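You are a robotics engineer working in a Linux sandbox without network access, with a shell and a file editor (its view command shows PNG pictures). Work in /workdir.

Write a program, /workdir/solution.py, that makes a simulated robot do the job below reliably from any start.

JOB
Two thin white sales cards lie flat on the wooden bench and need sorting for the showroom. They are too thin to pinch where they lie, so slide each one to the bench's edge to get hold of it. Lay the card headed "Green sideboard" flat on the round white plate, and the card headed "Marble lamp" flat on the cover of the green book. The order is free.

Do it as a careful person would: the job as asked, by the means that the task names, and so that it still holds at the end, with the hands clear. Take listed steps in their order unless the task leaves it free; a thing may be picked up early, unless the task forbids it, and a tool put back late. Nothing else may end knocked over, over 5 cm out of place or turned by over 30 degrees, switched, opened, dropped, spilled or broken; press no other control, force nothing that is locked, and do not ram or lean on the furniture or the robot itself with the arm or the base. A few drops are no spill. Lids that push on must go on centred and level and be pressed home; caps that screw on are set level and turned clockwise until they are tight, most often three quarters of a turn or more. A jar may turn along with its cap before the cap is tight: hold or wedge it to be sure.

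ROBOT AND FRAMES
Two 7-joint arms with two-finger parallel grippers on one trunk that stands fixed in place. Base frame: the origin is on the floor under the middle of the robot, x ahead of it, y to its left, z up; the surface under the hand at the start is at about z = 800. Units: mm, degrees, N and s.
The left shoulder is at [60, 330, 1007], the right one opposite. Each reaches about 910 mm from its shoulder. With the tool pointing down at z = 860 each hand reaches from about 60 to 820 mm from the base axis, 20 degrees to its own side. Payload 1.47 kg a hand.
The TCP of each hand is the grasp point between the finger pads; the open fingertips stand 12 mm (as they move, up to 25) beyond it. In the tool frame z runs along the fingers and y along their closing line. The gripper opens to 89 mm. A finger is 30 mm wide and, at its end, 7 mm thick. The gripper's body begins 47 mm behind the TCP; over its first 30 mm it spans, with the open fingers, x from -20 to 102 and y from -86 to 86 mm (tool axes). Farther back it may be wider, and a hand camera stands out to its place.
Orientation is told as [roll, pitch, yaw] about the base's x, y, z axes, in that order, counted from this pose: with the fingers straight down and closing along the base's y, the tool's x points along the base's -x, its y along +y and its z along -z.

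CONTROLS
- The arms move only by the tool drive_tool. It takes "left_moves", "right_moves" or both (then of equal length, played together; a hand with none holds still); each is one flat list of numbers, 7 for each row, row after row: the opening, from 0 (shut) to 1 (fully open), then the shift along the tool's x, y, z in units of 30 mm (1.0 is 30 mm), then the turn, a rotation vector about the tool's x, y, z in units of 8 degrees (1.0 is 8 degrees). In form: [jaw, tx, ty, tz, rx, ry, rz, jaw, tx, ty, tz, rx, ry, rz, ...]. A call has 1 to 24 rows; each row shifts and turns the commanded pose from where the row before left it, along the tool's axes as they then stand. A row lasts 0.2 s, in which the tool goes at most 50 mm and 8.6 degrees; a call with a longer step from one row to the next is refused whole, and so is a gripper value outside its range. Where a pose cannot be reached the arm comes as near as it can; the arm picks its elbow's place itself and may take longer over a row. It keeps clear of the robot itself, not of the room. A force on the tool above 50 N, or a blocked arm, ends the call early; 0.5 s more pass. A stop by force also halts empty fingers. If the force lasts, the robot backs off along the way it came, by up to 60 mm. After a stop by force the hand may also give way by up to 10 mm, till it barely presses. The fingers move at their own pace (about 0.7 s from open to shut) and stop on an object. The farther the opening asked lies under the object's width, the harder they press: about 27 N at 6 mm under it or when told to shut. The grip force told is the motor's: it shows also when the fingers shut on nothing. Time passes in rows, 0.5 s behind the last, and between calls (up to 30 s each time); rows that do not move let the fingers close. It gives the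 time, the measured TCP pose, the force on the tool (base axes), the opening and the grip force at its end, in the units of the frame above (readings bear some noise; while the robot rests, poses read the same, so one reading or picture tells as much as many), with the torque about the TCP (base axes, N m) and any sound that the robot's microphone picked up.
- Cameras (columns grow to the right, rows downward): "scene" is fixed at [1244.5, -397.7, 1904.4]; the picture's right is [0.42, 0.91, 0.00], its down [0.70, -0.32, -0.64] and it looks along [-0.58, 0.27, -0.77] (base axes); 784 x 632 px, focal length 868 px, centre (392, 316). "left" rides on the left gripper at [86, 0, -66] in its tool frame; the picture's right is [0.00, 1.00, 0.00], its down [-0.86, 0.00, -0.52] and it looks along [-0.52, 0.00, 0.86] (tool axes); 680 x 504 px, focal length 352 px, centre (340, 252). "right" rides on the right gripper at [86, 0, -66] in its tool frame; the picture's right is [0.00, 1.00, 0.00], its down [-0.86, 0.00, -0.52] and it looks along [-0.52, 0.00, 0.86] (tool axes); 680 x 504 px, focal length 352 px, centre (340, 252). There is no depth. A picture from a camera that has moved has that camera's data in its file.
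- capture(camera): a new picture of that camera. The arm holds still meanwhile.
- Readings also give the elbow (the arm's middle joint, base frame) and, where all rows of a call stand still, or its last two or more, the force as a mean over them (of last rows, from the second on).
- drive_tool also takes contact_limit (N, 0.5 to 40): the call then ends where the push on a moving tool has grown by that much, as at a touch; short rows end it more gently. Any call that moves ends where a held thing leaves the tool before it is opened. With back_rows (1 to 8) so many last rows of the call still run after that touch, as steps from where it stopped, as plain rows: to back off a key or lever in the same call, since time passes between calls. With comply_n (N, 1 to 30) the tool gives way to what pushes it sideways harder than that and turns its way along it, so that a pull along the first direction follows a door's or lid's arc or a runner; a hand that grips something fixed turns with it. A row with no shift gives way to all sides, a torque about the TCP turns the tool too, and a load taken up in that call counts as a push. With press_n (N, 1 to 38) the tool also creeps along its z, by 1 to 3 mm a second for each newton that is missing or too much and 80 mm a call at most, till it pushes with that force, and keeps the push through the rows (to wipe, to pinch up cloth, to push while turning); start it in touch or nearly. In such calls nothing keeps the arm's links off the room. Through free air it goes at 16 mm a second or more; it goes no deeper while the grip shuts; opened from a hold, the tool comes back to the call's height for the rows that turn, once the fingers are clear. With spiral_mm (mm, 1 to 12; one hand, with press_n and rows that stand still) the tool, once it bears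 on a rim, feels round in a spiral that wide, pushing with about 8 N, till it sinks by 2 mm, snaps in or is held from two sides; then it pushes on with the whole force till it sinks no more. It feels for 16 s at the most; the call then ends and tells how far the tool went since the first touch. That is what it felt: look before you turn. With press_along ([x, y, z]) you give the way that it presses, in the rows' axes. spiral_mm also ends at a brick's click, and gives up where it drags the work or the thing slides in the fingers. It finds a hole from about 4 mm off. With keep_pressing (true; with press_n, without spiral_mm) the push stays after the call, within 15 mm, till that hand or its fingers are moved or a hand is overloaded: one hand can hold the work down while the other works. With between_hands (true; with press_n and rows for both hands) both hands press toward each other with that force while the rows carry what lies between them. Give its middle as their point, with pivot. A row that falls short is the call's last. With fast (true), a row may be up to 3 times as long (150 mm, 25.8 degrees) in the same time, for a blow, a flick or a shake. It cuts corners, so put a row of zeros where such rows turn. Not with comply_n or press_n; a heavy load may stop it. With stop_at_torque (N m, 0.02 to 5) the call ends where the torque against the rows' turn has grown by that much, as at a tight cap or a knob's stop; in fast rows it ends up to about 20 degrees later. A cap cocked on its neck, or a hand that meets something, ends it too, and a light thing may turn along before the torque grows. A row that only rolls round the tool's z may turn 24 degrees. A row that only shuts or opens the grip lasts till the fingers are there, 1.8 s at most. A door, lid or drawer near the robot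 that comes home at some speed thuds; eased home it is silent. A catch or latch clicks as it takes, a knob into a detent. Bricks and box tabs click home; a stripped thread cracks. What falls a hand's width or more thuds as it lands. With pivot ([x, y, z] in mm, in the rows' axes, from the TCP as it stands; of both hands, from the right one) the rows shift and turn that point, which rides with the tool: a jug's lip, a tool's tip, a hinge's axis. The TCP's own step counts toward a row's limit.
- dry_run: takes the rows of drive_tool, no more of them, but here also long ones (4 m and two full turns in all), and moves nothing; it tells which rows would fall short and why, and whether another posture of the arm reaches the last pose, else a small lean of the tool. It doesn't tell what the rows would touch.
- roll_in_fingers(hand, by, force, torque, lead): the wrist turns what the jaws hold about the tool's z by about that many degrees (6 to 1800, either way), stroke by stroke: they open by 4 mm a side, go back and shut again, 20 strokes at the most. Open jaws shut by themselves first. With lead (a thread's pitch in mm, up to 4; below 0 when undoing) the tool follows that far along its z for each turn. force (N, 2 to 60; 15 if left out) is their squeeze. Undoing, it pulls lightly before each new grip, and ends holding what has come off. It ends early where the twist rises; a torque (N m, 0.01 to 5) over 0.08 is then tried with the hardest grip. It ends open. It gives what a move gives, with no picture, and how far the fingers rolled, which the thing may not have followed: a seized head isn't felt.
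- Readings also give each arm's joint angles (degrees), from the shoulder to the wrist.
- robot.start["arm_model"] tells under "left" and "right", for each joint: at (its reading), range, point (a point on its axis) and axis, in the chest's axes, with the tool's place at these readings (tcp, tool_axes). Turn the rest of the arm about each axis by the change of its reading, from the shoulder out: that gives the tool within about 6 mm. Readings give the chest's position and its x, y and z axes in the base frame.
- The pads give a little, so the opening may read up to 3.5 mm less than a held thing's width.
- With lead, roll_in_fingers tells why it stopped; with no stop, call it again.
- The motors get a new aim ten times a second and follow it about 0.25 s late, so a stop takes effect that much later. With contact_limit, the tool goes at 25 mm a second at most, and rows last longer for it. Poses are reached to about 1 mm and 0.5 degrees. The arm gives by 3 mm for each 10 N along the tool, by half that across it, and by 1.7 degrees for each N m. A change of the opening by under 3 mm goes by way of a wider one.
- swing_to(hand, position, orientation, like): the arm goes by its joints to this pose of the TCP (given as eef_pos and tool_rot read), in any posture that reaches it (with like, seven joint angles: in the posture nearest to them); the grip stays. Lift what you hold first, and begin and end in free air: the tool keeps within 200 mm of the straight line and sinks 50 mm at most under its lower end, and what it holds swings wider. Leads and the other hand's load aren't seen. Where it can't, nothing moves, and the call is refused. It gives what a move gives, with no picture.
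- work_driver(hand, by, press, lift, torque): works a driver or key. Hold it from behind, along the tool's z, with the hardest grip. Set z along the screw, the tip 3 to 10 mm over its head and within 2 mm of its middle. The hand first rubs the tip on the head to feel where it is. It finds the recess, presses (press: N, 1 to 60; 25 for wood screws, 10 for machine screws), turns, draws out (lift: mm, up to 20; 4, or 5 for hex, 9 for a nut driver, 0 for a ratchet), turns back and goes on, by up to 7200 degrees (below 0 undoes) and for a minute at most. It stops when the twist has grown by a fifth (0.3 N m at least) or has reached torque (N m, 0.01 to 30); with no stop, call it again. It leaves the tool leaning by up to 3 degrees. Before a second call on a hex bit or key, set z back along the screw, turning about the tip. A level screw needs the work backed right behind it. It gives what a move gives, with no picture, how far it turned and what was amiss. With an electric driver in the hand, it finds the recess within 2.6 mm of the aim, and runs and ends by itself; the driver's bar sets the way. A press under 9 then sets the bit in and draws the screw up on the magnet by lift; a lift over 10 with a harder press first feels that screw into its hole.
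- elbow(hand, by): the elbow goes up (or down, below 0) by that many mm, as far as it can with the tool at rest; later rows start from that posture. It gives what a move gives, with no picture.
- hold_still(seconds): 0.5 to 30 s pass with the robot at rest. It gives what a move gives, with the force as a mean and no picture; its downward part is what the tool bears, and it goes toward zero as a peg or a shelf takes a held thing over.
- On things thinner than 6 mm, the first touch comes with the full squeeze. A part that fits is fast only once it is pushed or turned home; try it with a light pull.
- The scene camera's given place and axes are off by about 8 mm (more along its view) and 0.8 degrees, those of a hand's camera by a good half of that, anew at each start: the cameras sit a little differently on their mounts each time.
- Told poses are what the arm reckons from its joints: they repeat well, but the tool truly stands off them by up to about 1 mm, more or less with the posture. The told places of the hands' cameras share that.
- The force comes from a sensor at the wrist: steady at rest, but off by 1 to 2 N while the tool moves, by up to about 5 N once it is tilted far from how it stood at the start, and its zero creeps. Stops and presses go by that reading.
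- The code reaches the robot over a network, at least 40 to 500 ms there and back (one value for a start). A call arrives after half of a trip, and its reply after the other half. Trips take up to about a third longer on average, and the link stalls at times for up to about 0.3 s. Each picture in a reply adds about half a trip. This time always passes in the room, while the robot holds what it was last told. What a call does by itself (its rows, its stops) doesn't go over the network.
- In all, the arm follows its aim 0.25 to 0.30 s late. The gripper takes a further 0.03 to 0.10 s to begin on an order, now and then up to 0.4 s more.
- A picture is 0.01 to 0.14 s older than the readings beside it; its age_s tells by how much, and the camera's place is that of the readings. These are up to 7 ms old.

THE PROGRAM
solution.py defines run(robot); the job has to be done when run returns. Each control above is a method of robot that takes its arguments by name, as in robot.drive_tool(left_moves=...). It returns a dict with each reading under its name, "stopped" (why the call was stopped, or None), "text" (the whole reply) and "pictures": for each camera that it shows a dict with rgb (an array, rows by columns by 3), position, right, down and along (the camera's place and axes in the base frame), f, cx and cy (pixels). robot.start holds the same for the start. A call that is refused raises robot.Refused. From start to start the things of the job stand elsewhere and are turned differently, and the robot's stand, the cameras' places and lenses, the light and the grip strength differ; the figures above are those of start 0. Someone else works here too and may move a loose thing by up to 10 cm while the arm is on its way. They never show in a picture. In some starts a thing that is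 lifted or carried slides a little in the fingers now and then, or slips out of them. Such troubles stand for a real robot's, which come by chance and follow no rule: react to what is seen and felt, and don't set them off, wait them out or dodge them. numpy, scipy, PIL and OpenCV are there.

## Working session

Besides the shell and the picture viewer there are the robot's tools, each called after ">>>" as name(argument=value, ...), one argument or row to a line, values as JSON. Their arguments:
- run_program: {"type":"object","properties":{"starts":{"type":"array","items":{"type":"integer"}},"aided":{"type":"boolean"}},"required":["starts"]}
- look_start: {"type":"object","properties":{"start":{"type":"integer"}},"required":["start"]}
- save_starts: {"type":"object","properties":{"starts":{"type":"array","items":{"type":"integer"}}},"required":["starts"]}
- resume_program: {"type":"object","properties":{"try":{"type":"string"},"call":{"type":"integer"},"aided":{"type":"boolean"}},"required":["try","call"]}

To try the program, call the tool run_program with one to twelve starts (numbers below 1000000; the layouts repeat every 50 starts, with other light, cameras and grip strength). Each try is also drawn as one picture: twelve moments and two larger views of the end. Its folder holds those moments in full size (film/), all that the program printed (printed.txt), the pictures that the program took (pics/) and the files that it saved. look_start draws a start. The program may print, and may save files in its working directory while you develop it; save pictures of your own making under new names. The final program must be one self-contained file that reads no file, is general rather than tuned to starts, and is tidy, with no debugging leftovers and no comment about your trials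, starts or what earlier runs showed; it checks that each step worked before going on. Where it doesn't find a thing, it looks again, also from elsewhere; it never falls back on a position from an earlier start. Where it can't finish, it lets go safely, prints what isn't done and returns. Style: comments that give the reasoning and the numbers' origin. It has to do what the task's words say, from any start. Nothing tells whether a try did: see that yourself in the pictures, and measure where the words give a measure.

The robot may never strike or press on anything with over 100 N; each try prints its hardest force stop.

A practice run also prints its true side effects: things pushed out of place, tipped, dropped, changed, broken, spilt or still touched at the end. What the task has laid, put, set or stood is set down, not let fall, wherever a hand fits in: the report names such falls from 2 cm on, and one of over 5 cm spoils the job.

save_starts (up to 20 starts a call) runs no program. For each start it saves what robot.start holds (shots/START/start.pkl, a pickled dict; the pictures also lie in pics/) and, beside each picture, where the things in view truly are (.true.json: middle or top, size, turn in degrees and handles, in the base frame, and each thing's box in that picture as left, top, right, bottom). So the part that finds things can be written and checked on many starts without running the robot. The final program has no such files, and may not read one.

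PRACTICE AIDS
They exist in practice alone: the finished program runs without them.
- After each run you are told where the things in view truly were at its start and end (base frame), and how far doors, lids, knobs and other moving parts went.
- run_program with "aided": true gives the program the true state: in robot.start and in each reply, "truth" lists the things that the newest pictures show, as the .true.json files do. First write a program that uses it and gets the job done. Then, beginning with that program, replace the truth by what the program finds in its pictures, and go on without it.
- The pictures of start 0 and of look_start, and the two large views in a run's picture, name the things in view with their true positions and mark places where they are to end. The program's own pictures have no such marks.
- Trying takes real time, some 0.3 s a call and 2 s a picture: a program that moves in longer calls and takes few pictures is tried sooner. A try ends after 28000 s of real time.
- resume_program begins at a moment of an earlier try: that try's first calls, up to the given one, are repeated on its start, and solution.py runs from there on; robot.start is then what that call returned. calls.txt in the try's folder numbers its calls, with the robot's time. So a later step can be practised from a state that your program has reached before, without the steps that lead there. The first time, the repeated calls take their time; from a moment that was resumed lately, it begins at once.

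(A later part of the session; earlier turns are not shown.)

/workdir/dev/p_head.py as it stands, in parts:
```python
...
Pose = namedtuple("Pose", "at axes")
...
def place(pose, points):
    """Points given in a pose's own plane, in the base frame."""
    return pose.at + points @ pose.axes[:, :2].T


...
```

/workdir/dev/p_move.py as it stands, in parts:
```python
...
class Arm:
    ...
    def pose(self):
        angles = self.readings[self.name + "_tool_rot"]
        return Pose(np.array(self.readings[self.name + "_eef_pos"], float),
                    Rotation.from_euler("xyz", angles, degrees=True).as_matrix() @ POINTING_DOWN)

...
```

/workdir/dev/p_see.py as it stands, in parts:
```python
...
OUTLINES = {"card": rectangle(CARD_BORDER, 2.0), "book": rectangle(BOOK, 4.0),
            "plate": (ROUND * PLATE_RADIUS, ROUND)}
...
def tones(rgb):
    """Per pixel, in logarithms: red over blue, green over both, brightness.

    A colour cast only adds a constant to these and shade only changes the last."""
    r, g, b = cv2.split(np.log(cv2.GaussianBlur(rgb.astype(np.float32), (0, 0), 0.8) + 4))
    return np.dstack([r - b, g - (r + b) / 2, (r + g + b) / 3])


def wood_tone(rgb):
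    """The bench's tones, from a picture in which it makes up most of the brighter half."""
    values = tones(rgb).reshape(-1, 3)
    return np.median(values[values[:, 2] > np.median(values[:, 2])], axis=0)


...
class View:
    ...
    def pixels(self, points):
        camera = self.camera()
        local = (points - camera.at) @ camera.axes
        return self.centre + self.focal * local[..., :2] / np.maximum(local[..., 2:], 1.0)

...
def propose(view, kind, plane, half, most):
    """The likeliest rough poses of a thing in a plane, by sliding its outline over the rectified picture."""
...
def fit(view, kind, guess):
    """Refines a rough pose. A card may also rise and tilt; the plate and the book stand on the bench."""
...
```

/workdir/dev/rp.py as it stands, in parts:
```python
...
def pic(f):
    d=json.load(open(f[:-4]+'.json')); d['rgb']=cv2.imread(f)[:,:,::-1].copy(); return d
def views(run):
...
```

```bash
cd /workdir; sed -n 140,345p runs/040_start69/printed.txt | cut -c1-250
```

```text
    [187] t=334.1 drive l [372.3, 173.2, 824.5] F=[-2.1, -0.5, 8.0] w=0.0 q=[131, 33, -102, 150, 46, 48, -8] el=[-1, 182, 1258] 
    [188] t=339.5 drive l [347.0, 142.3, 824.6] F=[0.6, 3.3, 7.7] w=0.0 q=[138, 37, -102, 150, 49, 50, -3] el=[-30, 182, 1249] 
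    [189] t=344.9 drive l [321.1, 109.4, 824.5] F=[0.5, 0.8, 7.4] w=0.0 q=[145, 39, -102, 150, 51, 52, 2] el=[-54, 186, 1241] 
    [190] t=346.0 drive l [321.2, 109.5, 824.5] F=[-2.5, -2.0, 8.0] w=0.0 q=[145, 39, -102, 150, 51, 52, 2] el=[-53, 187, 1242] 
    [192] t=348.2 drive l [321.3, 110.8, 864.7] F=[-0.7, 0.0, -0.1] w=0.0 q=[149, 43, -111, 148, 47, 60, 4] el=[-76, 193, 1234] 
    [193] t=349.0 drive l [330.8, 115.8, 866.4] F=[-0.6, 0.0, 0.1] w=0.0 q=[147, 42, -110, 147, 46, 60, 3] el=[-66, 189, 1237] 
    [194] t=351.8 drive l [330.8, 116.0, 824.9] F=[-0.7, 0.5, 1.0] w=0.0 q=[142, 38, -101, 150, 50, 52, 1] el=[-45, 182, 1243] stopped in row 11 (left hand): the force on the tool changed by as much as was asked; the commanded 
    [196] t=354.0 drive l [331.1, 115.7, 824.6] F=[-3.1, 1.4, 8.5] w=0.0 q=[142, 38, -101, 149, 50, 52, 1] el=[-44, 182, 1243] 
    [197] t=357.2 drive l [323.7, 103.5, 824.5] F=[-3.8, -0.4, 8.1] w=0.0 q=[143, 39, -100, 149, 51, 52, 3] el=[-50, 183, 1241] 
    [199] t=359.4 drive l [323.6, 104.7, 916.5] F=[-0.7, 0.0, -0.1] w=0.0 q=[151, 46, -119, 143, 43, 70, 5] el=[-88, 195, 1227] 
= slide Green [312.2 104.1 799.7] y158 t0.6 edge [271.9  95.3 802.1]
> pinch Green sideboard left
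    [200] t=362.1 drive l [277.3, 104.3, 927.0] F=[-0.5, -0.3, 0.4] w=22.0 q=[176, 118, -99, 155, 60, 80, -28] el=[-198, 258, 878] 
Looking again: the left arm fell short of [206. 104. 867.]
> withdraw
    [201] t=364.6 drive l [389.2, 379.7, 1151.3] F=[-0.5, 0.4, -0.2] w=88.8 q=[120, 51, -154, 127, 32, 85, -38] el=[-19, 147, 1228] 
    [202] t=368.9 swing l [389.5, 379.3, 1150.2] F=[-0.6, -0.2, -0.1] w=88.8 q=[41, -52, -28, 127, -28, 82, 19] el=[-77, 482, 1223] 
> survey
    [204] t=371.4 drive l [231.7, 104.1, 1019.8] F=[-0.3, 0.1, 0.8] w=88.8 q=[47, -56, 21, 156, -10, 63, 65] el=[-99, 474, 1213] 
    [206] t=375.8 drive l [389.6, 380.6, 1150.4] F=[-0.3, -0.6, 0.7] w=88.8 q=[40, -52, -28, 127, -28, 81, 18] el=[-79, 480, 1223] 
    [208] t=378.3 drive r [556.6, -80.5, 1022.0] F=[0.8, -0.2, 0.3] w=88.8 q=[50, -2, -19, 120, -26, 38, 48] el=[98, -311, 1302] 
    [210] t=383.0 drive r [390.4, -381.3, 1149.5] F=[0.6, -0.2, -0.3] w=88.8 q=[40, -52, -28, 127, -28, 81, 18] el=[-79, -480, 1224] 
    [212] t=385.3 drive l [629.9, 201.4, 1021.4] F=[-0.3, 0.1, 0.4] w=88.8 q=[55, 2, -41, 117, -10, 33, 21] el=[118, 307, 1298] 
= survey Green [312.  103.8 802.4] y158 t2.1 | Marbl [637.5 -80.2 831. ] y168 t1.1 | book [636.5 -80.3 825.9] y82 t0.0 | plate [711.  199.3 820.8] y0 t0.0 | edge [271.9  95.3 802.1] 0.1
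    [215] t=389.4 drive l [268.1, 103.9, 984.8] F=[-0.9, -0.6, 0.2] w=88.8 q=[65, -45, -3, 156, -27, 61, 74] el=[-10, 485, 1251] 
> slide Green sideboard   8.0
    [218] t=390.7 drive l [257.9, 103.9, 927.9] F=[-0.7, 0.1, 0.6] w=88.8 q=[63, -42, -2, 163, -28, 51, 78] el=[-8, 471, 1260] 
    [220] t=393.3 drive l [324.4, 104.3, 867.0] F=[-1.0, 0.2, 0.1] w=0.0 q=[69, -17, -29, 150, -11, 45, 49] el=[69, 377, 1301] 
    [221] t=396.1 drive l [324.9, 104.0, 824.9] F=[-0.6, 0.3, 1.0] w=0.0 q=[69, -10, -30, 152, -8, 36, 46] el=[83, 343, 1303] stopped in row 11 (left hand): the force on the tool changed by as much as was asked; the commanded 
    [223] t=398.3 drive l [325.0, 104.3, 920.0] F=[-0.3, -0.2, 0.6] w=0.0 q=[66, -22, -24, 145, -11, 56, 49] el=[52, 401, 1296] 
= slide Green [312.5 104.  800. ] y158 t0.6 edge [271.8  95.2 802.1]
> pinch Green sideboard left
    [224] t=402.5 drive l [205.3, 103.5, 866.0] F=[-0.2, -0.3, 0.9] w=22.0 q=[82, 7, 30, 162, -68, 90, 80] el=[45, 246, 1292] 
    [226] t=405.2 drive r [281.4, 12.7, 1028.7] F=[0.4, 0.5, 0.1] w=88.8 q=[71, -39, -14, 155, -20, 28, 15] el=[26, -472, 1266] 
    [227] t=406.4 drive l [205.5, 103.7, 806.0] F=[-0.4, 0.1, 0.3] w=22.0 q=[86, 25, 23, 156, -72, 92, 92] el=[51, 161, 1252] 
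    [229] t=410.0 drive l [246.6, 103.7, 806.9] F=[-1.4, 0.3, 0.2] w=22.0 q=[81, 23, 19, 158, -81, 89, 91] el=[67, 168, 1257] stopped in row 13 (left hand): the force on the tool changed by as much as was asked; the commanded 
    [230] t=410.8 drive l [244.9, 104.2, 808.7] F=[-0.3, -0.1, 0.5] w=22.0 q=[82, 22, 19, 159, -81, 89, 92] el=[66, 172, 1259] 
    [231] t=412.5 drive l [245.3, 104.0, 810.0] F=[-0.1, -0.3, 4.1] w=2.0 q=[82, 23, 19, 159, -81, 90, 92] el=[66, 169, 1257] 
    [232] t=414.5 drive l [290.6, 104.7, 860.3] F=[-0.4, -0.2, 0.3] w=0.4 q=[74, 4, 16, 165, -88, 82, 80] el=[66, 256, 1295] 
> check_hold Green sideboard left 
= check_hold held [ 0.3 -0.  69. ] Green [358.8 104.6 849.5] y158 t9.0
    [234] t=418.4 drive r [390.0, -379.0, 1150.2] F=[0.4, -0.2, -0.2] w=88.8 q=[39, -52, -27, 128, -27, 81, 18] el=[-80, -475, 1226] 
> hover left plate 
    [236] t=422.5 drive l [658.4, 177.4, 887.1] F=[-0.6, -0.4, 1.1] w=0.4 q=[40, 24, -15, 118, -105, 43, 51] el=[195, 236, 1255] 
= hover yaw 24
    [238] t=426.4 drive r [600.9, 110.1, 1156.8] F=[1.4, 0.2, -0.3] w=88.8 q=[60, 20, -27, 77, 14, 49, -7] el=[152, -217, 1266] 
> check_hold Green sideboard left 
= check_hold held [ 0.5 -0.  70.2] Green [717.3 203.1 860.1] y-180 t22.9
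Looking again: the plate cannot be seen under the card
> withdraw
    [240] t=430.7 drive r [389.9, -379.1, 1149.1] F=[0.7, 0.6, -0.5] w=88.8 q=[40, -52, -27, 128, -28, 81, 18] el=[-79, -477, 1225] 
> hover left bench 
    [242] t=433.2 drive l [436.8, 128.2, 880.1] F=[-0.4, -0.3, 0.6] w=0.4 q=[54, -1, -3, 155, -105, 61, 63] el=[89, 294, 1301] 
= hover yaw 12
> set_down left bench  11.773518298114482
    [243] t=434.1 drive l [437.7, 126.0, 875.1] F=[-0.4, -0.3, 0.8] w=0.4 q=[55, 0, -2, 154, -105, 61, 64] el=[94, 286, 1300] 
    [244] t=435.9 drive l [438.4, 128.1, 852.2] F=[-0.8, 0.0, 0.7] w=0.4 q=[54, 5, -2, 154, -108, 62, 69] el=[107, 268, 1294] 
    [245] t=437.3 drive l [438.4, 128.2, 852.2] F=[-0.5, -0.2, 0.8] w=22.0 q=[54, 5, -2, 154, -108, 62, 69] el=[107, 268, 1294] 
    [246] t=440.9 drive l [406.8, 121.6, 835.4] F=[-0.5, -0.2, 0.6] w=22.0 q=[48, -4, -6, 153, -89, 35, 42] el=[85, 311, 1303] 
    [247] t=442.8 drive l [386.8, 117.8, 915.4] F=[-0.6, -0.1, 0.5] w=22.0 q=[55, -22, -7, 156, -69, 42, 22] el=[31, 383, 1299] 
= set_down 
    [248] t=445.0 drive l [353.4, 110.5, 951.7] F=[-0.6, -0.1, 0.9] w=22.0 q=[59, -30, -3, 157, -58, 51, 16] el=[9, 419, 1287] 
    [249] t=446.4 drive l [353.5, 110.8, 964.0] F=[-0.5, 0.0, 0.7] w=22.0 q=[59, -32, -3, 156, -57, 52, 14] el=[6, 425, 1284] 
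    [250] t=449.2 drive l [389.9, 380.0, 1150.3] F=[-0.8, 0.1, 0.7] w=88.8 q=[41, -52, -28, 127, -28, 82, 19] el=[-78, 481, 1223] 
> survey
    [252] t=452.1 drive l [420.7, 141.4, 1022.0] F=[-0.6, 0.1, 0.5] w=88.8 q=[46, -32, -10, 146, -32, 45, 55] el=[-11, 417, 1283] 
    [254] t=457.2 drive l [388.8, 378.0, 1149.6] F=[-0.4, 0.3, 0.6] w=88.8 q=[41, -53, -27, 128, -28, 81, 19] el=[-79, 481, 1222] 
    [256] t=459.7 drive r [555.9, -79.5, 1023.9] F=[1.6, -0.2, -0.3] w=88.8 q=[51, -2, -20, 120, -26, 39, 48] el=[98, -312, 1302] 
    [258] t=464.3 drive r [390.5, -381.2, 1148.2] F=[0.6, 0.4, -0.4] w=88.8 q=[40, -52, -28, 128, -28, 81, 18] el=[-80, -481, 1222] 
    [260] t=467.5 drive l [629.4, 201.4, 1022.0] F=[-0.1, -0.1, 0.3] w=88.8 q=[55, 2, -41, 117, -11, 32, 22] el=[117, 309, 1298] 
= survey Green [498.  140.6 802.8] y170 t2.3 | Marbl [637.3 -80.5 830.6] y168 t1.1 | book [636.5 -80.6 825.8] y82 t0.0 | plate [711.  199.7 821. ] y-0 t0.0 | edge [271.8  95.2 802.1] 0.1
    [263] t=472.4 drive l [268.5, 104.5, 987.0] F=[-0.3, 0.0, 1.0] w=88.8 q=[65, -45, -4, 155, -27, 61, 73] el=[-9, 487, 1250] 
> slide Green sideboard   8.0
    [266] t=474.3 drive l [444.2, 141.0, 928.3] F=[-0.6, 0.1, 0.9] w=88.8 q=[56, -18, -26, 147, -36, 34, 56] el=[53, 382, 1300] 
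    [268] t=476.2 drive l [510.0, 140.3, 866.1] F=[-0.6, -0.1, 0.0] w=0.0 q=[58, 13, -37, 121, 11, 49, 15] el=[144, 255, 1282] 
    [269] t=479.0 drive l [510.6, 141.1, 825.0] F=[-0.5, 0.2, 0.8] w=0.0 q=[56, 18, -34, 123, 15, 43, 12] el=[159, 237, 1272] stopped in row 11 (left hand): the force on the tool changed by as much as was asked; the commanded 
    [271] t=481.2 drive l [511.2, 140.6, 824.6] F=[-2.8, 1.4, 8.2] w=0.0 q=[56, 18, -34, 123, 15, 43, 12] el=[159, 237, 1272] 
    [272] t=486.6 drive l [473.4, 133.2, 824.9] F=[2.4, 1.0, 8.1] w=0.0 q=[60, 12, -34, 131, 11, 39, 17] el=[138, 256, 1284] 
    [273] t=492.0 drive l [434.4, 126.2, 824.5] F=[1.0, 0.9, 9.2] w=0.0 q=[63, 6, -34, 137, 6, 37, 24] el=[120, 278, 1294] 
    [274] t=493.0 drive l [434.4, 126.2, 824.5] F=[-1.5, -0.2, 7.8] w=0.0 q=[63, 6, -34, 137, 6, 38, 24] el=[120, 278, 1294] 
    [276] t=495.3 drive l [434.6, 126.3, 824.5] F=[-1.1, -0.1, 7.7] w=0.0 q=[63, 6, -34, 137, 6, 38, 24] el=[120, 278, 1294] 
    [277] t=500.7 drive l [395.5, 119.7, 824.8] F=[2.3, 1.5, 7.6] w=0.0 q=[65, 0, -32, 144, 0, 36, 32] el=[104, 303, 1300] 
    [278] t=506.1 drive l [356.5, 112.5, 824.6] F=[1.2, 0.4, 8.1] w=0.0 q=[65, -6, -30, 149, -5, 35, 40] el=[90, 326, 1303] 
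    [279] t=507.1 drive l [356.6, 112.6, 824.6] F=[-2.3, -1.4, 8.9] w=0.0 q=[65, -6, -30, 149, -5, 36, 39] el=[90, 326, 1303] 
    [281] t=509.4 drive l [356.8, 112.8, 824.6] F=[-0.5, -0.2, 8.5] w=0.0 q=[65, -6, -30, 149, -5, 36, 39] el=[90, 326, 1303] 
    [282] t=514.9 drive l [315.2, 105.6, 824.7] F=[3.1, 0.7, 7.9] w=0.0 q=[65, -11, -25, 155, -8, 35, 47] el=[76, 349, 1304] 
    [283] t=517.1 drive l [307.6, 104.1, 824.8] F=[-1.3, -0.2, 9.0] w=0.0 q=[66, -12, -24, 155, -8, 35, 48] el=[74, 352, 1304] 
    [285] t=519.4 drive l [306.9, 105.6, 915.2] F=[-0.1, 0.1, 0.2] w=0.0 q=[63, -25, -20, 148, -10, 55, 50] el=[40, 407, 1294] 
= slide Green [304.8 102.9 800. ] y170 t0.8 edge [271.7 105.8 802.1]
> pinch Green sideboard left
    [286] t=523.4 drive l [203.4, 102.8, 867.4] F=[0.2, -0.1, 0.5] w=22.0 q=[77, 7, 35, 162, -67, 90, 80] el=[48, 247, 1293] 
    [288] t=526.1 drive r [281.9, 11.3, 1029.0] F=[1.0, 0.5, -0.3] w=88.8 q=[71, -39, -15, 155, -20, 28, 14] el=[26, -473, 1266] 
    [289] t=527.5 drive l [203.9, 102.7, 805.9] F=[0.1, 0.0, 0.8] w=22.0 q=[82, 26, 27, 156, -73, 94, 93] el=[60, 157, 1249] 
    [291] t=531.1 drive l [246.9, 103.0, 806.2] F=[-1.0, 0.1, 1.1] w=22.0 q=[77, 24, 23, 158, -82, 91, 92] el=[77, 167, 1255] stopped in row 13 (left hand): the force on the tool changed by as much as was asked; the commanded 
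    [292] t=532.0 drive l [244.7, 101.7, 809.5] F=[-0.2, 0.1, 1.1] w=22.0 q=[77, 23, 23, 158, -81, 91, 91] el=[75, 170, 1257] 
    [293] t=533.6 drive l [245.8, 102.4, 811.2] F=[0.0, -0.1, 5.3] w=1.3 q=[78, 24, 23, 158, -81, 92, 91] el=[75, 166, 1255] 
    [294] t=535.6 drive l [291.0, 103.5, 860.9] F=[0.0, -0.1, 0.7] w=0.4 q=[70, 4, 20, 165, -88, 83, 79] el=[68, 256, 1295] 
> check_hold Green sideboard left 
= check_hold held [-0.3  0.  61.1] Green [351.3 104.3 851.3] y170 t9.0
    [296] t=539.5 drive r [390.0, -378.5, 1149.3] F=[0.6, 0.5, -0.2] w=88.8 q=[39, -51, -27, 128, -27, 81, 18] el=[-81, -473, 1227] 
> hover left plate 
    [298] t=542.6 drive l [495.6, 144.5, 884.5] F=[1.4, 0.8, 0.8] w=0.0 q=[45, 6, -1, 143, -95, 58, 55] el=[118, 273, 1293] stopped in row 13 (left hand): the held thing left the tool; the commanded pose is now the measured 
Looking again: the card slipped out of the fingers
> withdraw
    [299] t=544.8 drive l [450.3, 124.2, 904.0] F=[-0.5, -0.1, 1.1] w=22.0 q=[49, 0, 4, 146, -87, 62, 52] el=[91, 289, 1300] 
    [300] t=546.3 drive l [450.3, 124.1, 931.6] F=[-0.6, -0.1, 0.8] w=22.0 q=[48, -5, 4, 146, -85, 62, 47] el=[76, 307, 1303] 
    [301] t=549.1 drive l [389.5, 379.7, 1149.9] F=[-0.4, 0.0, 0.5] w=88.8 q=[40, -52, -27, 128, -28, 81, 18] el=[-79, 479, 1224] 
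> survey
    [303] t=551.2 drive l [463.5, 166.7, 1021.7] F=[-0.8, -0.4, 0.9] w=88.8 q=[46, -28, -18, 142, -34, 42, 50] el=[9, 408, 1290] 
    [305] t=555.4 drive l [388.7, 380.2, 1149.7] F=[-0.4, 0.0, 0.8] w=88.8 q=[41, -53, -28, 128, -28, 82, 19] el=[-79, 483, 1221] 
    [307] t=558.7 drive r [555.6, -81.8, 1022.8] F=[0.8, 0.1, 0.2] w=88.8 q=[48, -2, -17, 120, -25, 39, 47] el=[97, -312, 1302] 
    [309] t=564.1 drive r [390.9, -379.1, 1149.0] F=[0.7, 0.2, -0.3] w=88.8 q=[39, -51, -27, 128, -27, 81, 18] el=[-81, -474, 1227] 
    [311] t=566.5 drive l [629.9, 199.8, 1021.0] F=[-0.4, -0.2, 0.8] w=88.8 q=[56, 2, -42, 117, -11, 32, 22] el=[118, 307, 1298] 
= survey Green [462.3 147.  803. ] y16 t1.8 | Marbl [637.8 -80.2 831.4] y168 t1.2 | book [636.9 -80.3 826.4] y82 t0.0 | plate [711.  199.9 820.9] y-0 t0.0 | edge [271.7 105.8 802.1] 0.1
    [314] t=570.6 drive l [268.4, 106.4, 987.7] F=[-0.6, -0.1, 0.7] w=88.8 q=[65, -46, -4, 156, -27, 61, 73] el=[-11, 488, 1249] 
> slide Green sideboard   8.0
    [317] t=572.3 drive l [408.8, 147.5, 927.2] F=[-0.4, 0.1, 0.8] w=88.8 q=[56, -26, -24, 152, -38, 37, 60] el=[31, 410, 1292] 
    [319] t=574.2 drive l [473.6, 146.2, 867.3] F=[-0.2, 0.1, 0.8] w=0.0 q=[64, 6, -41, 129, 6, 46, 19] el=[122, 282, 1294] 
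    [320] t=577.0 drive l [474.2, 147.9, 825.0] F=[-0.4, 0.2, 1.1] w=0.0 q=[62, 12, -38, 131, 11, 40, 15] el=[136, 256, 1285] stopped in row 11 (left hand): the force on the tool changed by as much as was asked; the commanded 
    [322] t=579.2 drive l [474.3, 147.6, 824.7] F=[-1.1, 2.3, 7.3] w=0.0 q=[62, 12, -38, 131, 11, 40, 15] el=[136, 256, 1285] 
    [323] t=584.7 drive l [435.3, 134.9, 824.7] F=[2.7, 0.7, 7.8] w=0.0 q=[66, 6, -38, 138, 6, 37, 23] el=[118, 280, 1295] 
    [324] t=590.1 drive l [397.3, 123.4, 824.6] F=[1.7, 0.9, 8.4] w=0.0 q=[68, 0, -36, 144, 0, 36, 32] el=[104, 304, 1300] 
    [325] t=591.1 drive l [397.4, 123.3, 824.6] F=[-2.1, 1.4, 10.1] w=0.0 q=[68, 0, -36, 143, 0, 36, 32] el=[105, 303, 1300] 
    [327] t=593.3 drive l [397.4, 123.4, 824.7] F=[-0.5, -1.2, 7.0] w=0.0 q=[68, 0, -36, 144, 0, 36, 32] el=[105, 303, 1300] 
    [328] t=598.9 drive l [358.3, 114.1, 824.8] F=[2.2, 1.4, 7.8] w=0.0 q=[68, -6, -33, 149, -6, 36, 40] el=[92, 327, 1303] 
    [329] t=604.3 drive l [319.7, 104.6, 824.7] F=[-0.9, 1.0, 9.0] w=0.0 q=[69, -10, -29, 154, -9, 36, 48] el=[81, 347, 1303] 
    [330] t=605.3 drive l [319.8, 104.7, 824.8] F=[-1.8, -1.5, 6.7] w=0.0 q=[69, -10, -29, 154, -9, 36, 47] el=[81, 347, 1303] 
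    [332] t=607.6 drive l [320.1, 105.0, 824.7] F=[-2.8, -0.7, 9.2] w=0.0 q=[69, -10, -29, 154, -9, 36, 47] el=[81, 347, 1303] 
    [333] t=609.8 drive l [315.1, 106.7, 824.8] F=[-1.7, 1.8, 10.0] w=0.0 q=[68, -11, -28, 154, -9, 36, 48] el=[78, 351, 1303] 
    [335] t=612.1 drive l [314.4, 108.5, 916.5] F=[-0.2, 0.5, 0.9] w=0.0 q=[65, -24, -23, 148, -12, 55, 51] el=[46, 409, 1294] 
= slide Green [309.  105.3 800.1] y16 t0.5 edge [271.8 110.6 802.1]
> pinch Green sideboard left
    [336] t=616.2 drive l [203.7, 104.8, 865.8] F=[-0.3, 0.1, 0.7] w=22.0 q=[81, 7, 32, 162, -67, 90, 80] el=[45, 248, 1293] 
    [338] t=619.8 drive r [282.4, 12.8, 1029.0] F=[0.8, 0.4, 0.1] w=88.8 q=[70, -39, -14, 155, -18, 27, 13] el=[22, -470, 1267] 
    [339] t=621.1 drive l [204.9, 105.0, 805.7] F=[0.0, 0.5, 0.8] w=22.0 q=[85, 25, 25, 156, -73, 92, 92] el=[53, 160, 1251] 
    [341] t=624.9 drive l [246.9, 104.7, 807.0] F=[-0.8, 0.1, 1.3] w=22.0 q=[80, 23, 20, 159, -81, 90, 92] el=[70, 168, 1257] stopped in row 13 (left hand): the force on the tool changed by as much as was asked; the commanded 
    [342] t=625.7 drive l [245.5, 104.8, 809.4] F=[-0.5, 0.4, 1.3] w=22.0 q=[80, 22, 20, 159, -81, 89, 91] el=[69, 173, 1260] 
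    [343] t=627.3 drive l [245.5, 105.8, 810.8] F=[0.4, 0.2, 5.2] w=1.5 q=[81, 24, 20, 158, -80, 91, 92] el=[69, 167, 1256] 
    [344] t=629.3 drive l [291.2, 105.6, 860.4] F=[-0.1, -0.4, 0.9] w=0.4 q=[73, 4, 17, 166, -88, 82, 79] el=[66, 257, 1295] 
> check_hold Green sideboard left 
= check_hold held [ 1.2 -0.  65.4] Green [355.8 104.5 850.3] y15 t8.9
    [346] t=633.2 drive r [390.1, -379.1, 1149.3] F=[1.0, 0.4, -0.2] w=88.8 q=[37, -51, -26, 128, -26, 80, 17] el=[-82, -468, 1229] 
> hover left plate 
    [348] t=637.4 drive l [661.6, 178.6, 885.6] F=[-0.8, -0.4, 1.4] w=0.4 q=[38, 24, -14, 118, -105, 41, 50] el=[198, 240, 1255] 
= hover yaw 24
    [350] t=641.2 drive r [600.6, 111.4, 1160.8] F=[1.4, 0.7, -0.4] w=88.8 q=[59, 20, -26, 77, 12, 48, -6] el=[152, -219, 1267] 
> check_hold Green sideboard left 
= check_hold held [ 1.3 -0.  66.7] Green [717.9 201.6 859.1] y40 t24.1
Looking again: the plate cannot be seen under the card
> withdraw
    [352] t=645.5 drive r [392.4, -380.4, 1150.1] F=[1.5, 0.8, 0.3] w=88.8 q=[38, -50, -27, 127, -26, 80, 16] el=[-80, -469, 1230] 
> hover left bench 
    [354] t=648.0 drive l [440.4, 128.5, 878.6] F=[-0.6, -0.4, 1.4] w=0.4 q=[53, -1, -2, 154, -106, 60, 63] el=[91, 292, 1301] 
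= hover yaw 12
> set_down left bench  11.780556230975662
    [355] t=648.9 drive l [440.7, 128.6, 873.4] F=[-1.0, -0.6, 1.3] w=0.4 q=[53, 1, -2, 154, -106, 61, 64] el=[95, 286, 1299] 
    [356] t=650.5 drive l [440.7, 129.3, 850.0] F=[-0.6, -0.4, 1.3] w=0.4 q=[53, 6, -1, 153, -108, 62, 69] el=[110, 266, 1294] 
    [357] t=651.9 drive l [440.2, 130.0, 850.1] F=[-0.7, -0.4, 1.3] w=22.0 q=[53, 5, -1, 154, -108, 62, 69] el=[109, 267, 1294] 
    [358] t=655.5 drive l [410.2, 122.1, 834.9] F=[-0.8, 0.2, 1.3] w=22.0 q=[47, -4, -5, 153, -89, 34, 43] el=[86, 309, 1303] 
    [359] t=657.4 drive l [390.1, 118.5, 915.7] F=[-0.8, -0.2, 1.7] w=22.0 q=[53, -21, -6, 156, -69, 42, 21] el=[30, 379, 1299] 
= set_down 
    [360] t=659.6 drive l [355.7, 110.7, 951.7] F=[-0.8, -0.1, 1.2] w=22.0 q=[57, -30, -2, 157, -58, 50, 15] el=[8, 415, 1287] 
    [361] t=661.0 drive l [355.8, 111.1, 963.7] F=[-0.6, -0.1, 1.6] w=22.0 q=[58, -31, -2, 156, -57, 52, 13] el=[4, 422, 1285] 
    [362] t=663.8 drive l [390.4, 381.2, 1149.4] F=[-0.8, -0.3, 0.8] w=88.8 q=[39, -52, -27, 128, -27, 81, 17] el=[-81, 476, 1224] 
> survey
    [364] t=666.7 drive l [420.5, 140.8, 1022.1] F=[-1.0, 0.1, 1.2] w=88.8 q=[44, -32, -8, 146, -31, 45, 54] el=[-14, 411, 1284] 
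    [366] t=671.3 drive l [389.5, 379.2, 1148.7] F=[-1.0, 0.0, 1.1] w=88.8 q=[40, -52, -27, 128, -28, 81, 18] el=[-79, 478, 1225] 
    [368] t=674.6 drive r [555.5, -81.5, 1022.1] F=[1.7, 0.8, -0.4] w=88.8 q=[47, -2, -16, 120, -26, 38, 48] el=[96, -313, 1302] 
    [371] t=678.6 drive r [555.6, -79.2, 1022.5] F=[1.3, 0.6, -0.2] w=88.8 q=[47, -2, -16, 120, -26, 39, 48] el=[98, -311, 1302] 
    [373] t=682.9 drive r [390.3, -380.6, 1149.5] F=[1.0, 1.0, -0.3] w=88.8 q=[39, -52, -27, 128, -27, 81, 17] el=[-82, -474, 1226] 
    [375] t=686.0 drive l [629.6, 199.2, 1022.4] F=[-0.7, -0.2, 0.9] w=88.8 q=[54, 2, -40, 117, -11, 32, 22] el=[118, 308, 1298] 
= survey Green [495.4 144.  802.3] y24 t2.4 | Marbl [637.7 -80.5 831.3] y168 t1.3 | book [636.9 -80.5 826.6] y81 t0.0 | plate [710.9 199.9 821.1] y0 t0.0 | edge [271.8 110.6 802.1] 0.1
    [378] t=690.3 drive l [267.9, 106.8, 986.8] F=[-0.4, 0.0, 1.0] w=88.8 q=[63, -46, -2, 156, -26, 61, 72] el=[-17, 485, 1249] 
> slide Green sideboard   8.0
    [381] t=692.4 drive l [442.1, 144.2, 927.0] F=[-0.8, -0.3, 1.3] w=88.8 q=[54, -18, -25, 147, -34, 34, 55] el=[50, 382, 1300] 
    [383] t=694.0 drive l [507.5, 143.7, 867.0] F=[-0.8, 0.2, 1.1] w=0.0 q=[57, 12, -35, 122, 10, 48, 16] el=[142, 260, 1284] 
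    [384] t=696.8 drive l [507.5, 144.6, 825.0] F=[-1.1, 0.3, 1.3] w=0.0 q=[57, 18, -35, 124, 15, 42, 12] el=[156, 238, 1273] stopped in row 11 (left hand): the force on the tool changed by as much as was asked; the commanded 
    [386] t=699.0 drive l [507.9, 144.2, 824.9] F=[-1.7, 1.7, 6.8] w=0.0 q=[57, 18, -35, 124, 15, 42, 12] el=[156, 238, 1273] 
    [387] t=704.4 drive l [470.3, 136.8, 824.7] F=[2.5, 1.0, 8.5] w=0.0 q=[61, 11, -36, 132, 11, 39, 18] el=[135, 258, 1286] 
    [388] t=709.9 drive l [430.7, 129.6, 824.6] F=[-0.2, 0.5, 8.2] w=0.0 q=[64, 5, -36, 138, 5, 37, 25] el=[118, 281, 1295] 
    [389] t=711.0 drive l [430.7, 129.6, 824.6] F=[-2.0, -0.3, 8.8] w=0.0 q=[64, 5, -36, 138, 5, 37, 25] el=[118, 281, 1295] 
    [391] t=713.3 drive l [430.9, 129.7, 824.7] F=[-1.0, -1.0, 6.9] w=0.0 q=[64, 5, -35, 138, 5, 38, 25] el=[118, 281, 1295] 
    [392] t=718.7 drive l [392.3, 122.4, 824.5] F=[2.2, 0.8, 7.8] w=0.0 q=[66, -1, -34, 144, -1, 36, 33] el=[102, 307, 1301] 
    [393] t=724.1 drive l [353.9, 115.3, 824.4] F=[0.8, -0.8, 7.9] w=0.0 q=[66, -7, -31, 150, -6, 36, 41] el=[89, 330, 1303] 
    [394] t=725.2 drive l [353.9, 115.3, 824.4] F=[-1.9, 0.2, 9.0] w=0.0 q=[66, -6, -31, 150, -6, 36, 40] el=[89, 330, 1303] 
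    [396] t=727.4 drive l [354.0, 115.3, 824.4] F=[-1.6, 0.0, 8.6] w=0.0 q=[66, -6, -31, 150, -6, 36, 40] el=[89, 330, 1303] 
    [397] t=732.8 drive l [314.5, 106.7, 824.8] F=[1.7, 0.8, 6.5] w=0.0 q=[66, -11, -26, 155, -9, 36, 48] el=[76, 350, 1304] 
    [398] t=734.5 drive l [312.1, 105.7, 824.6] F=[-3.4, 0.2, 8.3] w=0.0 q=[66, -12, -26, 155, -9, 36, 48] el=[76, 350, 1304] 
    [400] t=736.7 drive l [312.2, 107.5, 916.1] F=[-0.6, 0.1, 0.6] w=0.0 q=[64, -24, -21, 148, -11, 55, 50] el=[43, 407, 1294] 
= slide Green [309.2 104.2 800. ] y24 t0.4 edge [271.8 114.4 802.1]
> pinch Green sideboard left
    [401] t=740.9 drive l [201.9, 104.2, 867.1] F=[-0.4, -0.4, 1.3] w=22.0 q=[79, 6, 34, 162, -67, 90, 80] el=[46, 250, 1293] 
    [403] t=744.1 drive r [282.1, 12.2, 1028.0] F=[1.4, 1.0, -0.5] w=88.8 q=[71, -39, -14, 155, -20, 28, 14] el=[24, -471, 1266] 
    [404] t=745.5 drive l [202.0, 104.3, 806.5] F=[-0.5, 0.0, 1.3] w=22.0 q=[83, 26, 27, 156, -73, 93, 93] el=[57, 158, 1250] 
    [406] t=749.3 drive l [246.7, 104.7, 805.9] F=[-0.8, 0.3, 1.0] w=22.0 q=[78, 24, 22, 158, -82, 90, 92] el=[75, 167, 1256] stopped in row 13 (left hand): the force on the tool changed by as much as was asked; the commanded 
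    [407] t=750.1 drive l [244.9, 103.6, 808.7] F=[-0.3, -0.2, 1.3] w=22.0 q=[78, 24, 22, 158, -81, 91, 92] el=[74, 167, 1256] 
    [408] t=751.5 drive l [245.5, 103.4, 810.8] F=[-0.4, -0.3, 5.4] w=1.3 q=[79, 25, 22, 158, -81, 92, 93] el=[73, 163, 1253] 
    [409] t=753.7 drive l [290.6, 103.8, 859.9] F=[-0.1, -0.2, 1.5] w=0.4 q=[70, 4, 20, 165, -88, 83, 79] el=[67, 256, 1295] 
> check_hold Green sideboard left 
= check_hold held [-0.5  0.  65.6] Green [355.4 104.3 849.5] y24 t9.1
    [411] t=756.9 drive r [389.7, -381.0, 1149.5] F=[0.2, 0.5, -0.8] w=88.8 q=[38, -51, -27, 128, -26, 81, 17] el=[-82, -472, 1227] 
> hover left plate 
    [413] t=761.8 drive l [661.6, 176.5, 884.3] F=[-0.5, -0.2, 1.1] w=0.4 q=[36, 24, -11, 118, -106, 44, 51] el=[201, 241, 1254] 
= hover yaw 24
    [415] t=765.7 drive r [602.2, 110.7, 1160.3] F=[1.5, 0.5, -0.2] w=88.8 q=[58, 20, -24, 77, 12, 49, -6] el=[155, -219, 1266] 
> check_hold Green sideboard left 
```

```bash
cd /workdir; ls runs/040_start69/pics | head -80 | tr '\n' ' '; echo; sed -n 380,410p runs/040_start102/printed.txt | cut -c1-250
```

```text
000_left.json 000_left.png 000_right.json 000_right.png 000_scene.json 000_scene.png 009_left.json 009_left.png 014_right.json 014_right.png 019_left.json 019_left.png 024_right.json 024_right.png 029_left.json 029_left.png 034_right.json 034_right.png 039_left.json 039_left.png 042_left.json 042_left.png 046_left.json 046_left.png 050_left.json 050_left.png 053_left.json 053_left.png 059_right.json 059_right.png 063_right.json 063_right.png 066_right.json 066_right.png 072_left.json 072_left.png 077_right.json 077_right.png 082_left.json 082_left.png 086_left.json 086_left.png 089_left.json 089_left.png 093_left.json 093_left.png 096_left.json 096_left.png 103_left.json 103_left.png 109_left.json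 109_left.png 116_left.json 116_left.png 119_left.json 119_left.png 129_left.json 129_left.png 135_left.json 135_left.png 142_left.json 142_left.png 154_right.json 154_right.png 159_left.json 159_left.png 163_right.json 163_right.png 168_left.json 168_left.png 172_right.json 172_right.png 176_right.json 176_right.png 179_right.json 179_right.png 186_right.json 186_right.png 190_left.json 190_left.png 
    [445] t=810.7 drive l [292.8, 105.4, 915.8] F=[-1.5, 0.6, 0.3] w=0.0 q=[43, -26, 1, 150, 0, 55, 44] el=[1, 383, 1294] 
= slide Green [282.8 104.  800. ] y64 t0.4 edge [267.4  96.4 799.2]
> pinch Green sideboard left
    [446] t=814.7 drive l [198.3, 104.0, 864.0] F=[-1.5, 1.1, 3.6] w=22.0 q=[50, 15, 63, 161, -70, 98, 83] el=[88, 224, 1284] 
    [448] t=817.5 drive r [277.8, 11.4, 1025.1] F=[0.5, -0.3, 0.3] w=88.7 q=[71, -40, -14, 156, -19, 28, 14] el=[24, -473, 1265] 
    [449] t=819.0 drive l [197.7, 104.0, 804.2] F=[-1.5, 0.9, 3.4] w=22.0 q=[61, 36, 48, 155, -77, 107, 96] el=[125, 136, 1223] 
    [451] t=823.2 drive l [247.2, 104.4, 803.2] F=[-2.7, 1.3, 3.8] w=22.0 q=[55, 32, 42, 158, -87, 103, 94] el=[140, 155, 1234] stopped in row 14 (left hand): the force on the tool changed by as much as was asked; the commanded 
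    [452] t=824.1 drive l [245.5, 103.5, 805.9] F=[-1.5, 1.0, 3.2] w=22.0 q=[54, 31, 44, 158, -86, 102, 93] el=[138, 160, 1238] 
    [453] t=825.8 drive l [246.4, 103.6, 808.9] F=[-1.5, 0.9, 9.9] w=1.2 q=[55, 32, 43, 158, -86, 104, 93] el=[138, 156, 1236] 
    [454] t=827.8 drive l [291.7, 104.3, 856.8] F=[-1.5, 0.9, 3.1] w=0.3 q=[42, 7, 47, 165, -90, 86, 80] el=[88, 253, 1293] 
> check_hold Green sideboard left 
= check_hold held [-0.1  0.  37.4] Green [328.6 104.3 850.8] y65 t9.2
    [456] t=831.8 drive r [390.0, -379.5, 1149.7] F=[0.9, 0.7, 0.5] w=88.7 q=[39, -51, -27, 127, -27, 81, 17] el=[-80, -473, 1227] 
> hover left plate 
    [458] t=835.1 drive l [364.0, 177.3, 875.5] F=[-0.1, 2.9, 1.5] w=0.0 q=[27, -2, 34, 150, -61, 72, 57] el=[78, 289, 1301] stopped in row 13 (left hand): the held thing left the tool; the commanded pose is now the measured 
Looking again: the card slipped out of the fingers
> withdraw
    [459] t=837.4 drive l [331.7, 143.6, 900.1] F=[-1.9, 1.6, 2.1] w=22.0 q=[31, -4, 38, 146, -53, 78, 55] el=[63, 291, 1302] 
    [460] t=838.8 drive l [332.4, 144.0, 929.0] F=[-1.9, 1.4, 2.3] w=22.0 q=[31, -9, 37, 146, -50, 79, 49] el=[39, 305, 1303] 
    [461] t=841.3 drive l [390.1, 380.5, 1150.3] F=[-1.2, 0.3, 1.2] w=88.7 q=[25, -47, -21, 128, -18, 77, 9] el=[-95, 424, 1243] 
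    [462] t=842.5 swing l [390.2, 380.3, 1150.1] F=[-1.5, 0.5, 1.0] w=88.7 q=[41, -52, -28, 127, -28, 82, 18] el=[-78, 481, 1224] 
> survey
    [464] t=844.3 drive l [319.4, 214.3, 1018.6] F=[-1.4, 0.8, 1.3] w=88.7 q=[42, -64, -4, 163, -26, 60, 48] el=[-117, 493, 1182] 
    [466] t=848.0 drive l [390.6, 381.0, 1148.8] F=[-1.7, 0.3, 0.8] w=88.7 q=[41, -52, -28, 128, -28, 81, 18] el=[-79, 482, 1222] 
    [468] t=851.4 drive r [550.4, -33.5, 1020.1] F=[0.9, 0.8, 0.2] w=88.7 q=[48, 2, -12, 115, -26, 41, 52] el=[110, -291, 1298] 
    [470] t=856.7 drive r [390.8, -379.2, 1149.7] F=[0.5, 0.8, -0.1] w=88.7 q=[38, -51, -27, 128, -27, 81, 17] el=[-81, -472, 1228] 
    [472] t=858.5 drive l [528.4, 422.1, 1018.6] F=[-1.3, 0.8, 1.3] w=88.7 q=[49, -35, -56, 136, -40, 39, 16] el=[-1, 468, 1264] 
= survey Green [394.8 172.9 802.7] y109 t1.9 | Marbl [631.7 -31.9 828.6] y27 t2.1 | book [630.1 -33.6 823. ] y175 t0.0 | plate [610.9 422.2 825.7] y1 t0.0 | edge [267.4  96.4 799.2] -0.1
    [475] t=862.8 drive l [264.6, 104.1, 983.6] F=[-1.4, 0.9, 1.2] w=88.7 q=[56, -46, 4, 157, -20, 58, 69] el=[-40, 472, 1249] 
> slide Green sideboard   8.0
    [478] t=864.4 drive l [341.5, 173.7, 923.9] F=[-1.5, 0.4, 1.5] w=88.7 q=[46, -42, -12, 165, -32, 42, 57] el=[-42, 452, 1259] 
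```

```bash
cd /workdir; cat dev/rp.py; ls runs/040_start69/pics/*right.png | sed -n 8,24p | tr '\n' ' '; sed -n 236,241p runs/040_start69/calls.txt; ls runs/040_start102/pics/*right.png | sed -n 8,34p | tr '\n' ' '
```

```text
# replay helper: views of a run
import sys,json,glob,pickle,os
exec(open('dev/p_head.py').read()+open('dev/p_see.py').read())
np.set_printoptions(precision=1,suppress=True,linewidth=200)
def pic(f):
    d=json.load(open(f[:-4]+'.json')); d['rgb']=cv2.imread(f)[:,:,::-1].copy(); return d
def views(run):
    log=pickle.load(open(run+'/log.pkl','rb'))
    fs=[f for f in sorted(glob.glob(run+'/pics/*.png')) if not os.path.basename(f).startswith('000')]
    assert len(fs)==len(log),(len(fs),len(log))
    wood={c:wood_tone(pic(f'{run}/pics/000_{c}.png')['rgb']) for c in ('left','right')}
    out=[]
    for f,(n,c,T,m) in zip(fs,log):
        p=pic(f); v=View(p,wood[c],m[c]); v.file=f; v.n=n; v.cam=c; v.T=T; v.rgb=p['rgb']; v.final=log[-1][3][c]; out.append(v)
    return out
runs/040_start69/pics/077_right.png runs/040_start69/pics/154_right.png runs/040_start69/pics/163_right.png runs/040_start69/pics/172_right.png runs/040_start69/pics/176_right.png runs/040_start69/pics/179_right.png runs/040_start69/pics/186_right.png runs/040_start69/pics/246_right.png runs/040_start69/pics/266_right.png runs/040_start69/pics/272_right.png runs/040_start69/pics/278_right.png runs/040_start69/pics/297_right.png runs/040_start69/pics/333_right.png runs/040_start69/pics/338_right.png runs/040_start69/pics/352_right.png runs/040_start69/pics/386_right.png runs/040_start69/pics/391_right.png 236 422.5 s drive_tool
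237 422.6 s dry_run
238 426.4 s drive_tool
239 426.4 s capture
240 430.7 s drive_tool
241 430.8 s dry_run
runs/040_start102/pics/075_right.png runs/040_start102/pics/079_right.png runs/040_start102/pics/089_right.png runs/040_start102/pics/092_right.png runs/040_start102/pics/096_right.png runs/040_start102/pics/103_right.png runs/040_start102/pics/108_right.png runs/040_start102/pics/154_right.png runs/040_start102/pics/157_right.png runs/040_start102/pics/161_right.png runs/040_start102/pics/168_right.png runs/040_start102/pics/209_right.png runs/040_start102/pics/214_right.png runs/040_start102/pics/226_right.png runs/040_start102/pics/247_right.png runs/040_start102/pics/282_right.png runs/040_start102/pics/287_right.png runs/040_start102/pics/299_right.png runs/040_start102/pics/319_right.png runs/040_start102/pics/358_right.png runs/040_start102/pics/363_right.png runs/040_start102/pics/375_right.png runs/040_start102/pics/395_right.png runs/040_start102/pics/429_right.png runs/040_start102/pics/434_right.png runs/040_start102/pics/445_right.png runs/040_start102/pics/465_right.png 
```

```bash
cd /workdir; cat > /tmp/v.py <<'E'
exec(open('dev/rp.py').read())
a={v.n:v for v in views('runs/040_start69')}; b={v.n:v for v in views('runs/040_start102')}
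print(a[239].file,a[351].file,b[257].file)
im=np.vstack([np.hstack([a[239].rgb,a[351].rgb]),np.hstack([b[257].rgb,b[246].rgb])])
cv2.imwrite('dev/a.jpg',im[:,:,::-1])
v=a[239]
P=Pose(np.array([711,200,822.]),np.eye(3))
for g in propose(v,'plate',P,np.array([260.,260]),3):
    f=fit(v,'plate',g); print(g.at,f.pose.at,f.seen)
f=fit(v,'plate',P); print(f.pose.at,f.seen)
E
python3 /tmp/v.py
```

```text
runs/040_start69/pics/278_right.png runs/040_start69/pics/397_right.png runs/040_start102/pics/299_right.png
[709. 198. 822.] [712.5 200.6 828.4] 0.38333333333333336
[685. 196. 822.] [712.2 196.8 836.8] 0.38333333333333336
[669. 178. 822.] [669. 178. 822.] 0.0
[717.9 193.9 824.9] 0.35833333333333334
```

View /workdir/dev/a.jpg

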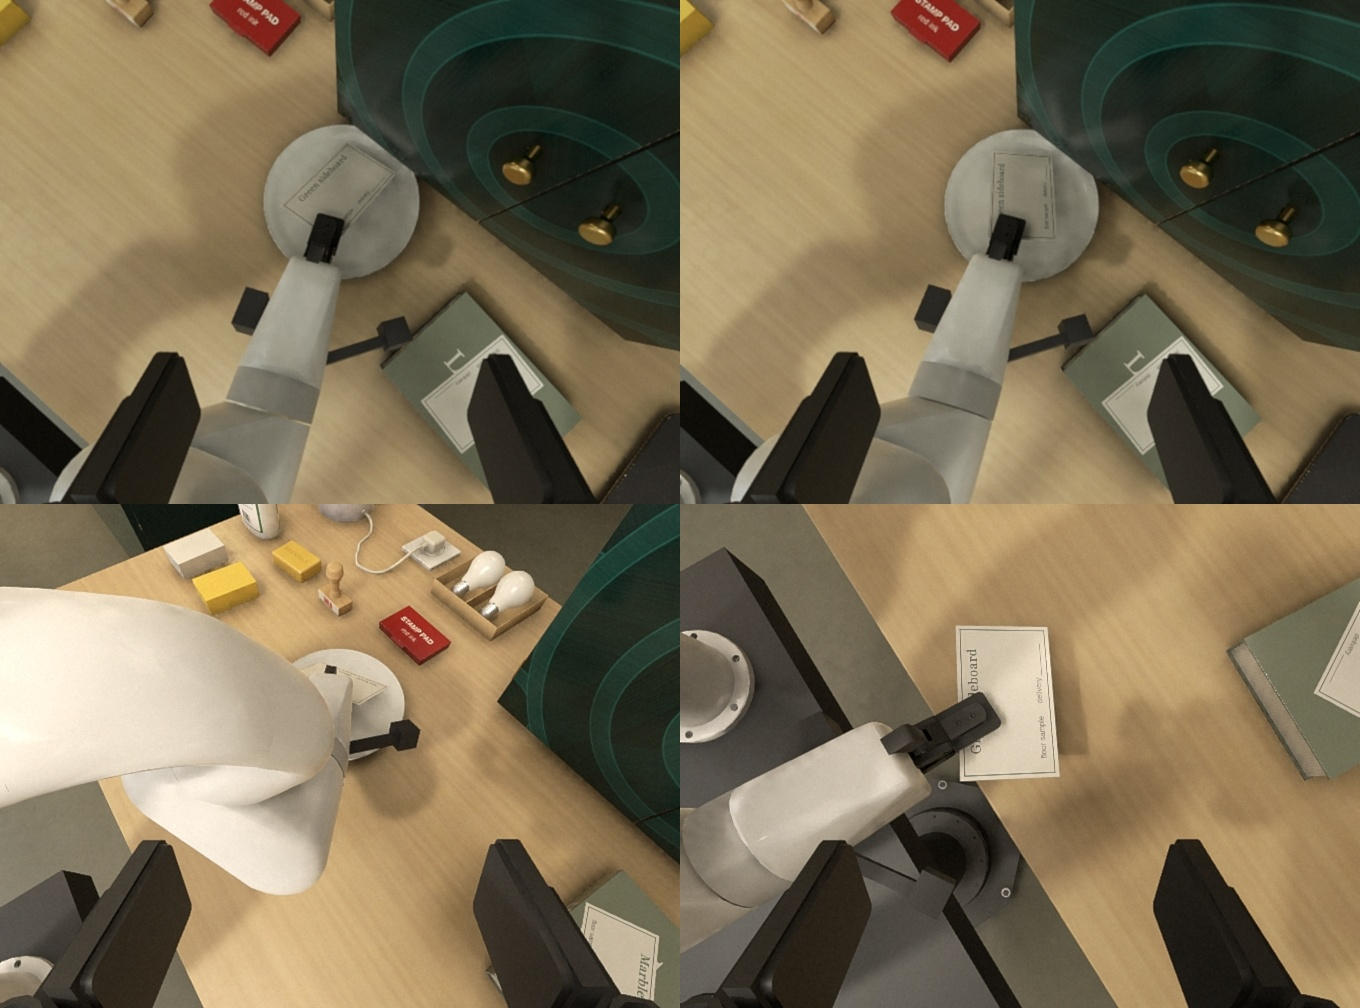

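```bash
cd /workdir; cat > /tmp/v.py <<'E'
exec(open('dev/rp.py').read())
a={v.n:v for v in views('runs/040_start69')}
v=a[239]
P=Pose(np.array([711,200,822.]),np.eye(3))
f=fit(v,'plate',P)
im=v.rgb.copy()
for p in f.pixels: cv2.circle(im,(int(p[0]),int(p[1])),1,(255,0,0),-1)
for p in v.pixels(place(P,OUTLINES['plate'][0])): im[int(p[1]),int(p[0])]=(0,0,255)
L=(np.dstack([v.wood,v.green,v.white])*255).astype(np.uint8)
c=lambda x: cv2.resize(x[90:330,220:480],None,fx=2.6,fy=2.6)
cv2.imwrite('dev/a.jpg',np.hstack([c(im),c(L)])[:,:,::-1])
w=wood_tone(pic('runs/040_start69/pics/000_right.png')['rgb']); print(w.round(3).tolist())
t=tones(v.rgb)-w
for name,(x,y) in dict(lit=(100,150),shade=(245,180),shade2=(300,120),plate=(275,200),plate2=(390,250),gap=(430,220),card=(340,185)).items(): print(name,np.round(t[y-2:y+3,x-2:x+3].mean((0,1)),3).tolist())
E
python3 /tmp/v.py
```

```text
[0.45500001311302185, 0.0989999994635582, 5.132999897003174]
lit [0.010999999940395355, 0.003000000026077032, -0.17100000381469727]
shade [0.04399999976158142, -0.012000000104308128, -0.3720000088214874]
shade2 [0.050999999046325684, -0.010999999940395355, -0.43299999833106995]
plate [-0.3089999854564667, -0.04699999839067459, -0.20200000703334808]
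plate2 [-0.27900001406669617, -0.041999999433755875, -0.47699999809265137]
gap [0.11500000208616257, 0.013000000268220901, -0.953000009059906]
card [-0.26899999380111694, -0.041999999433755875, -0.335999995470047]
```

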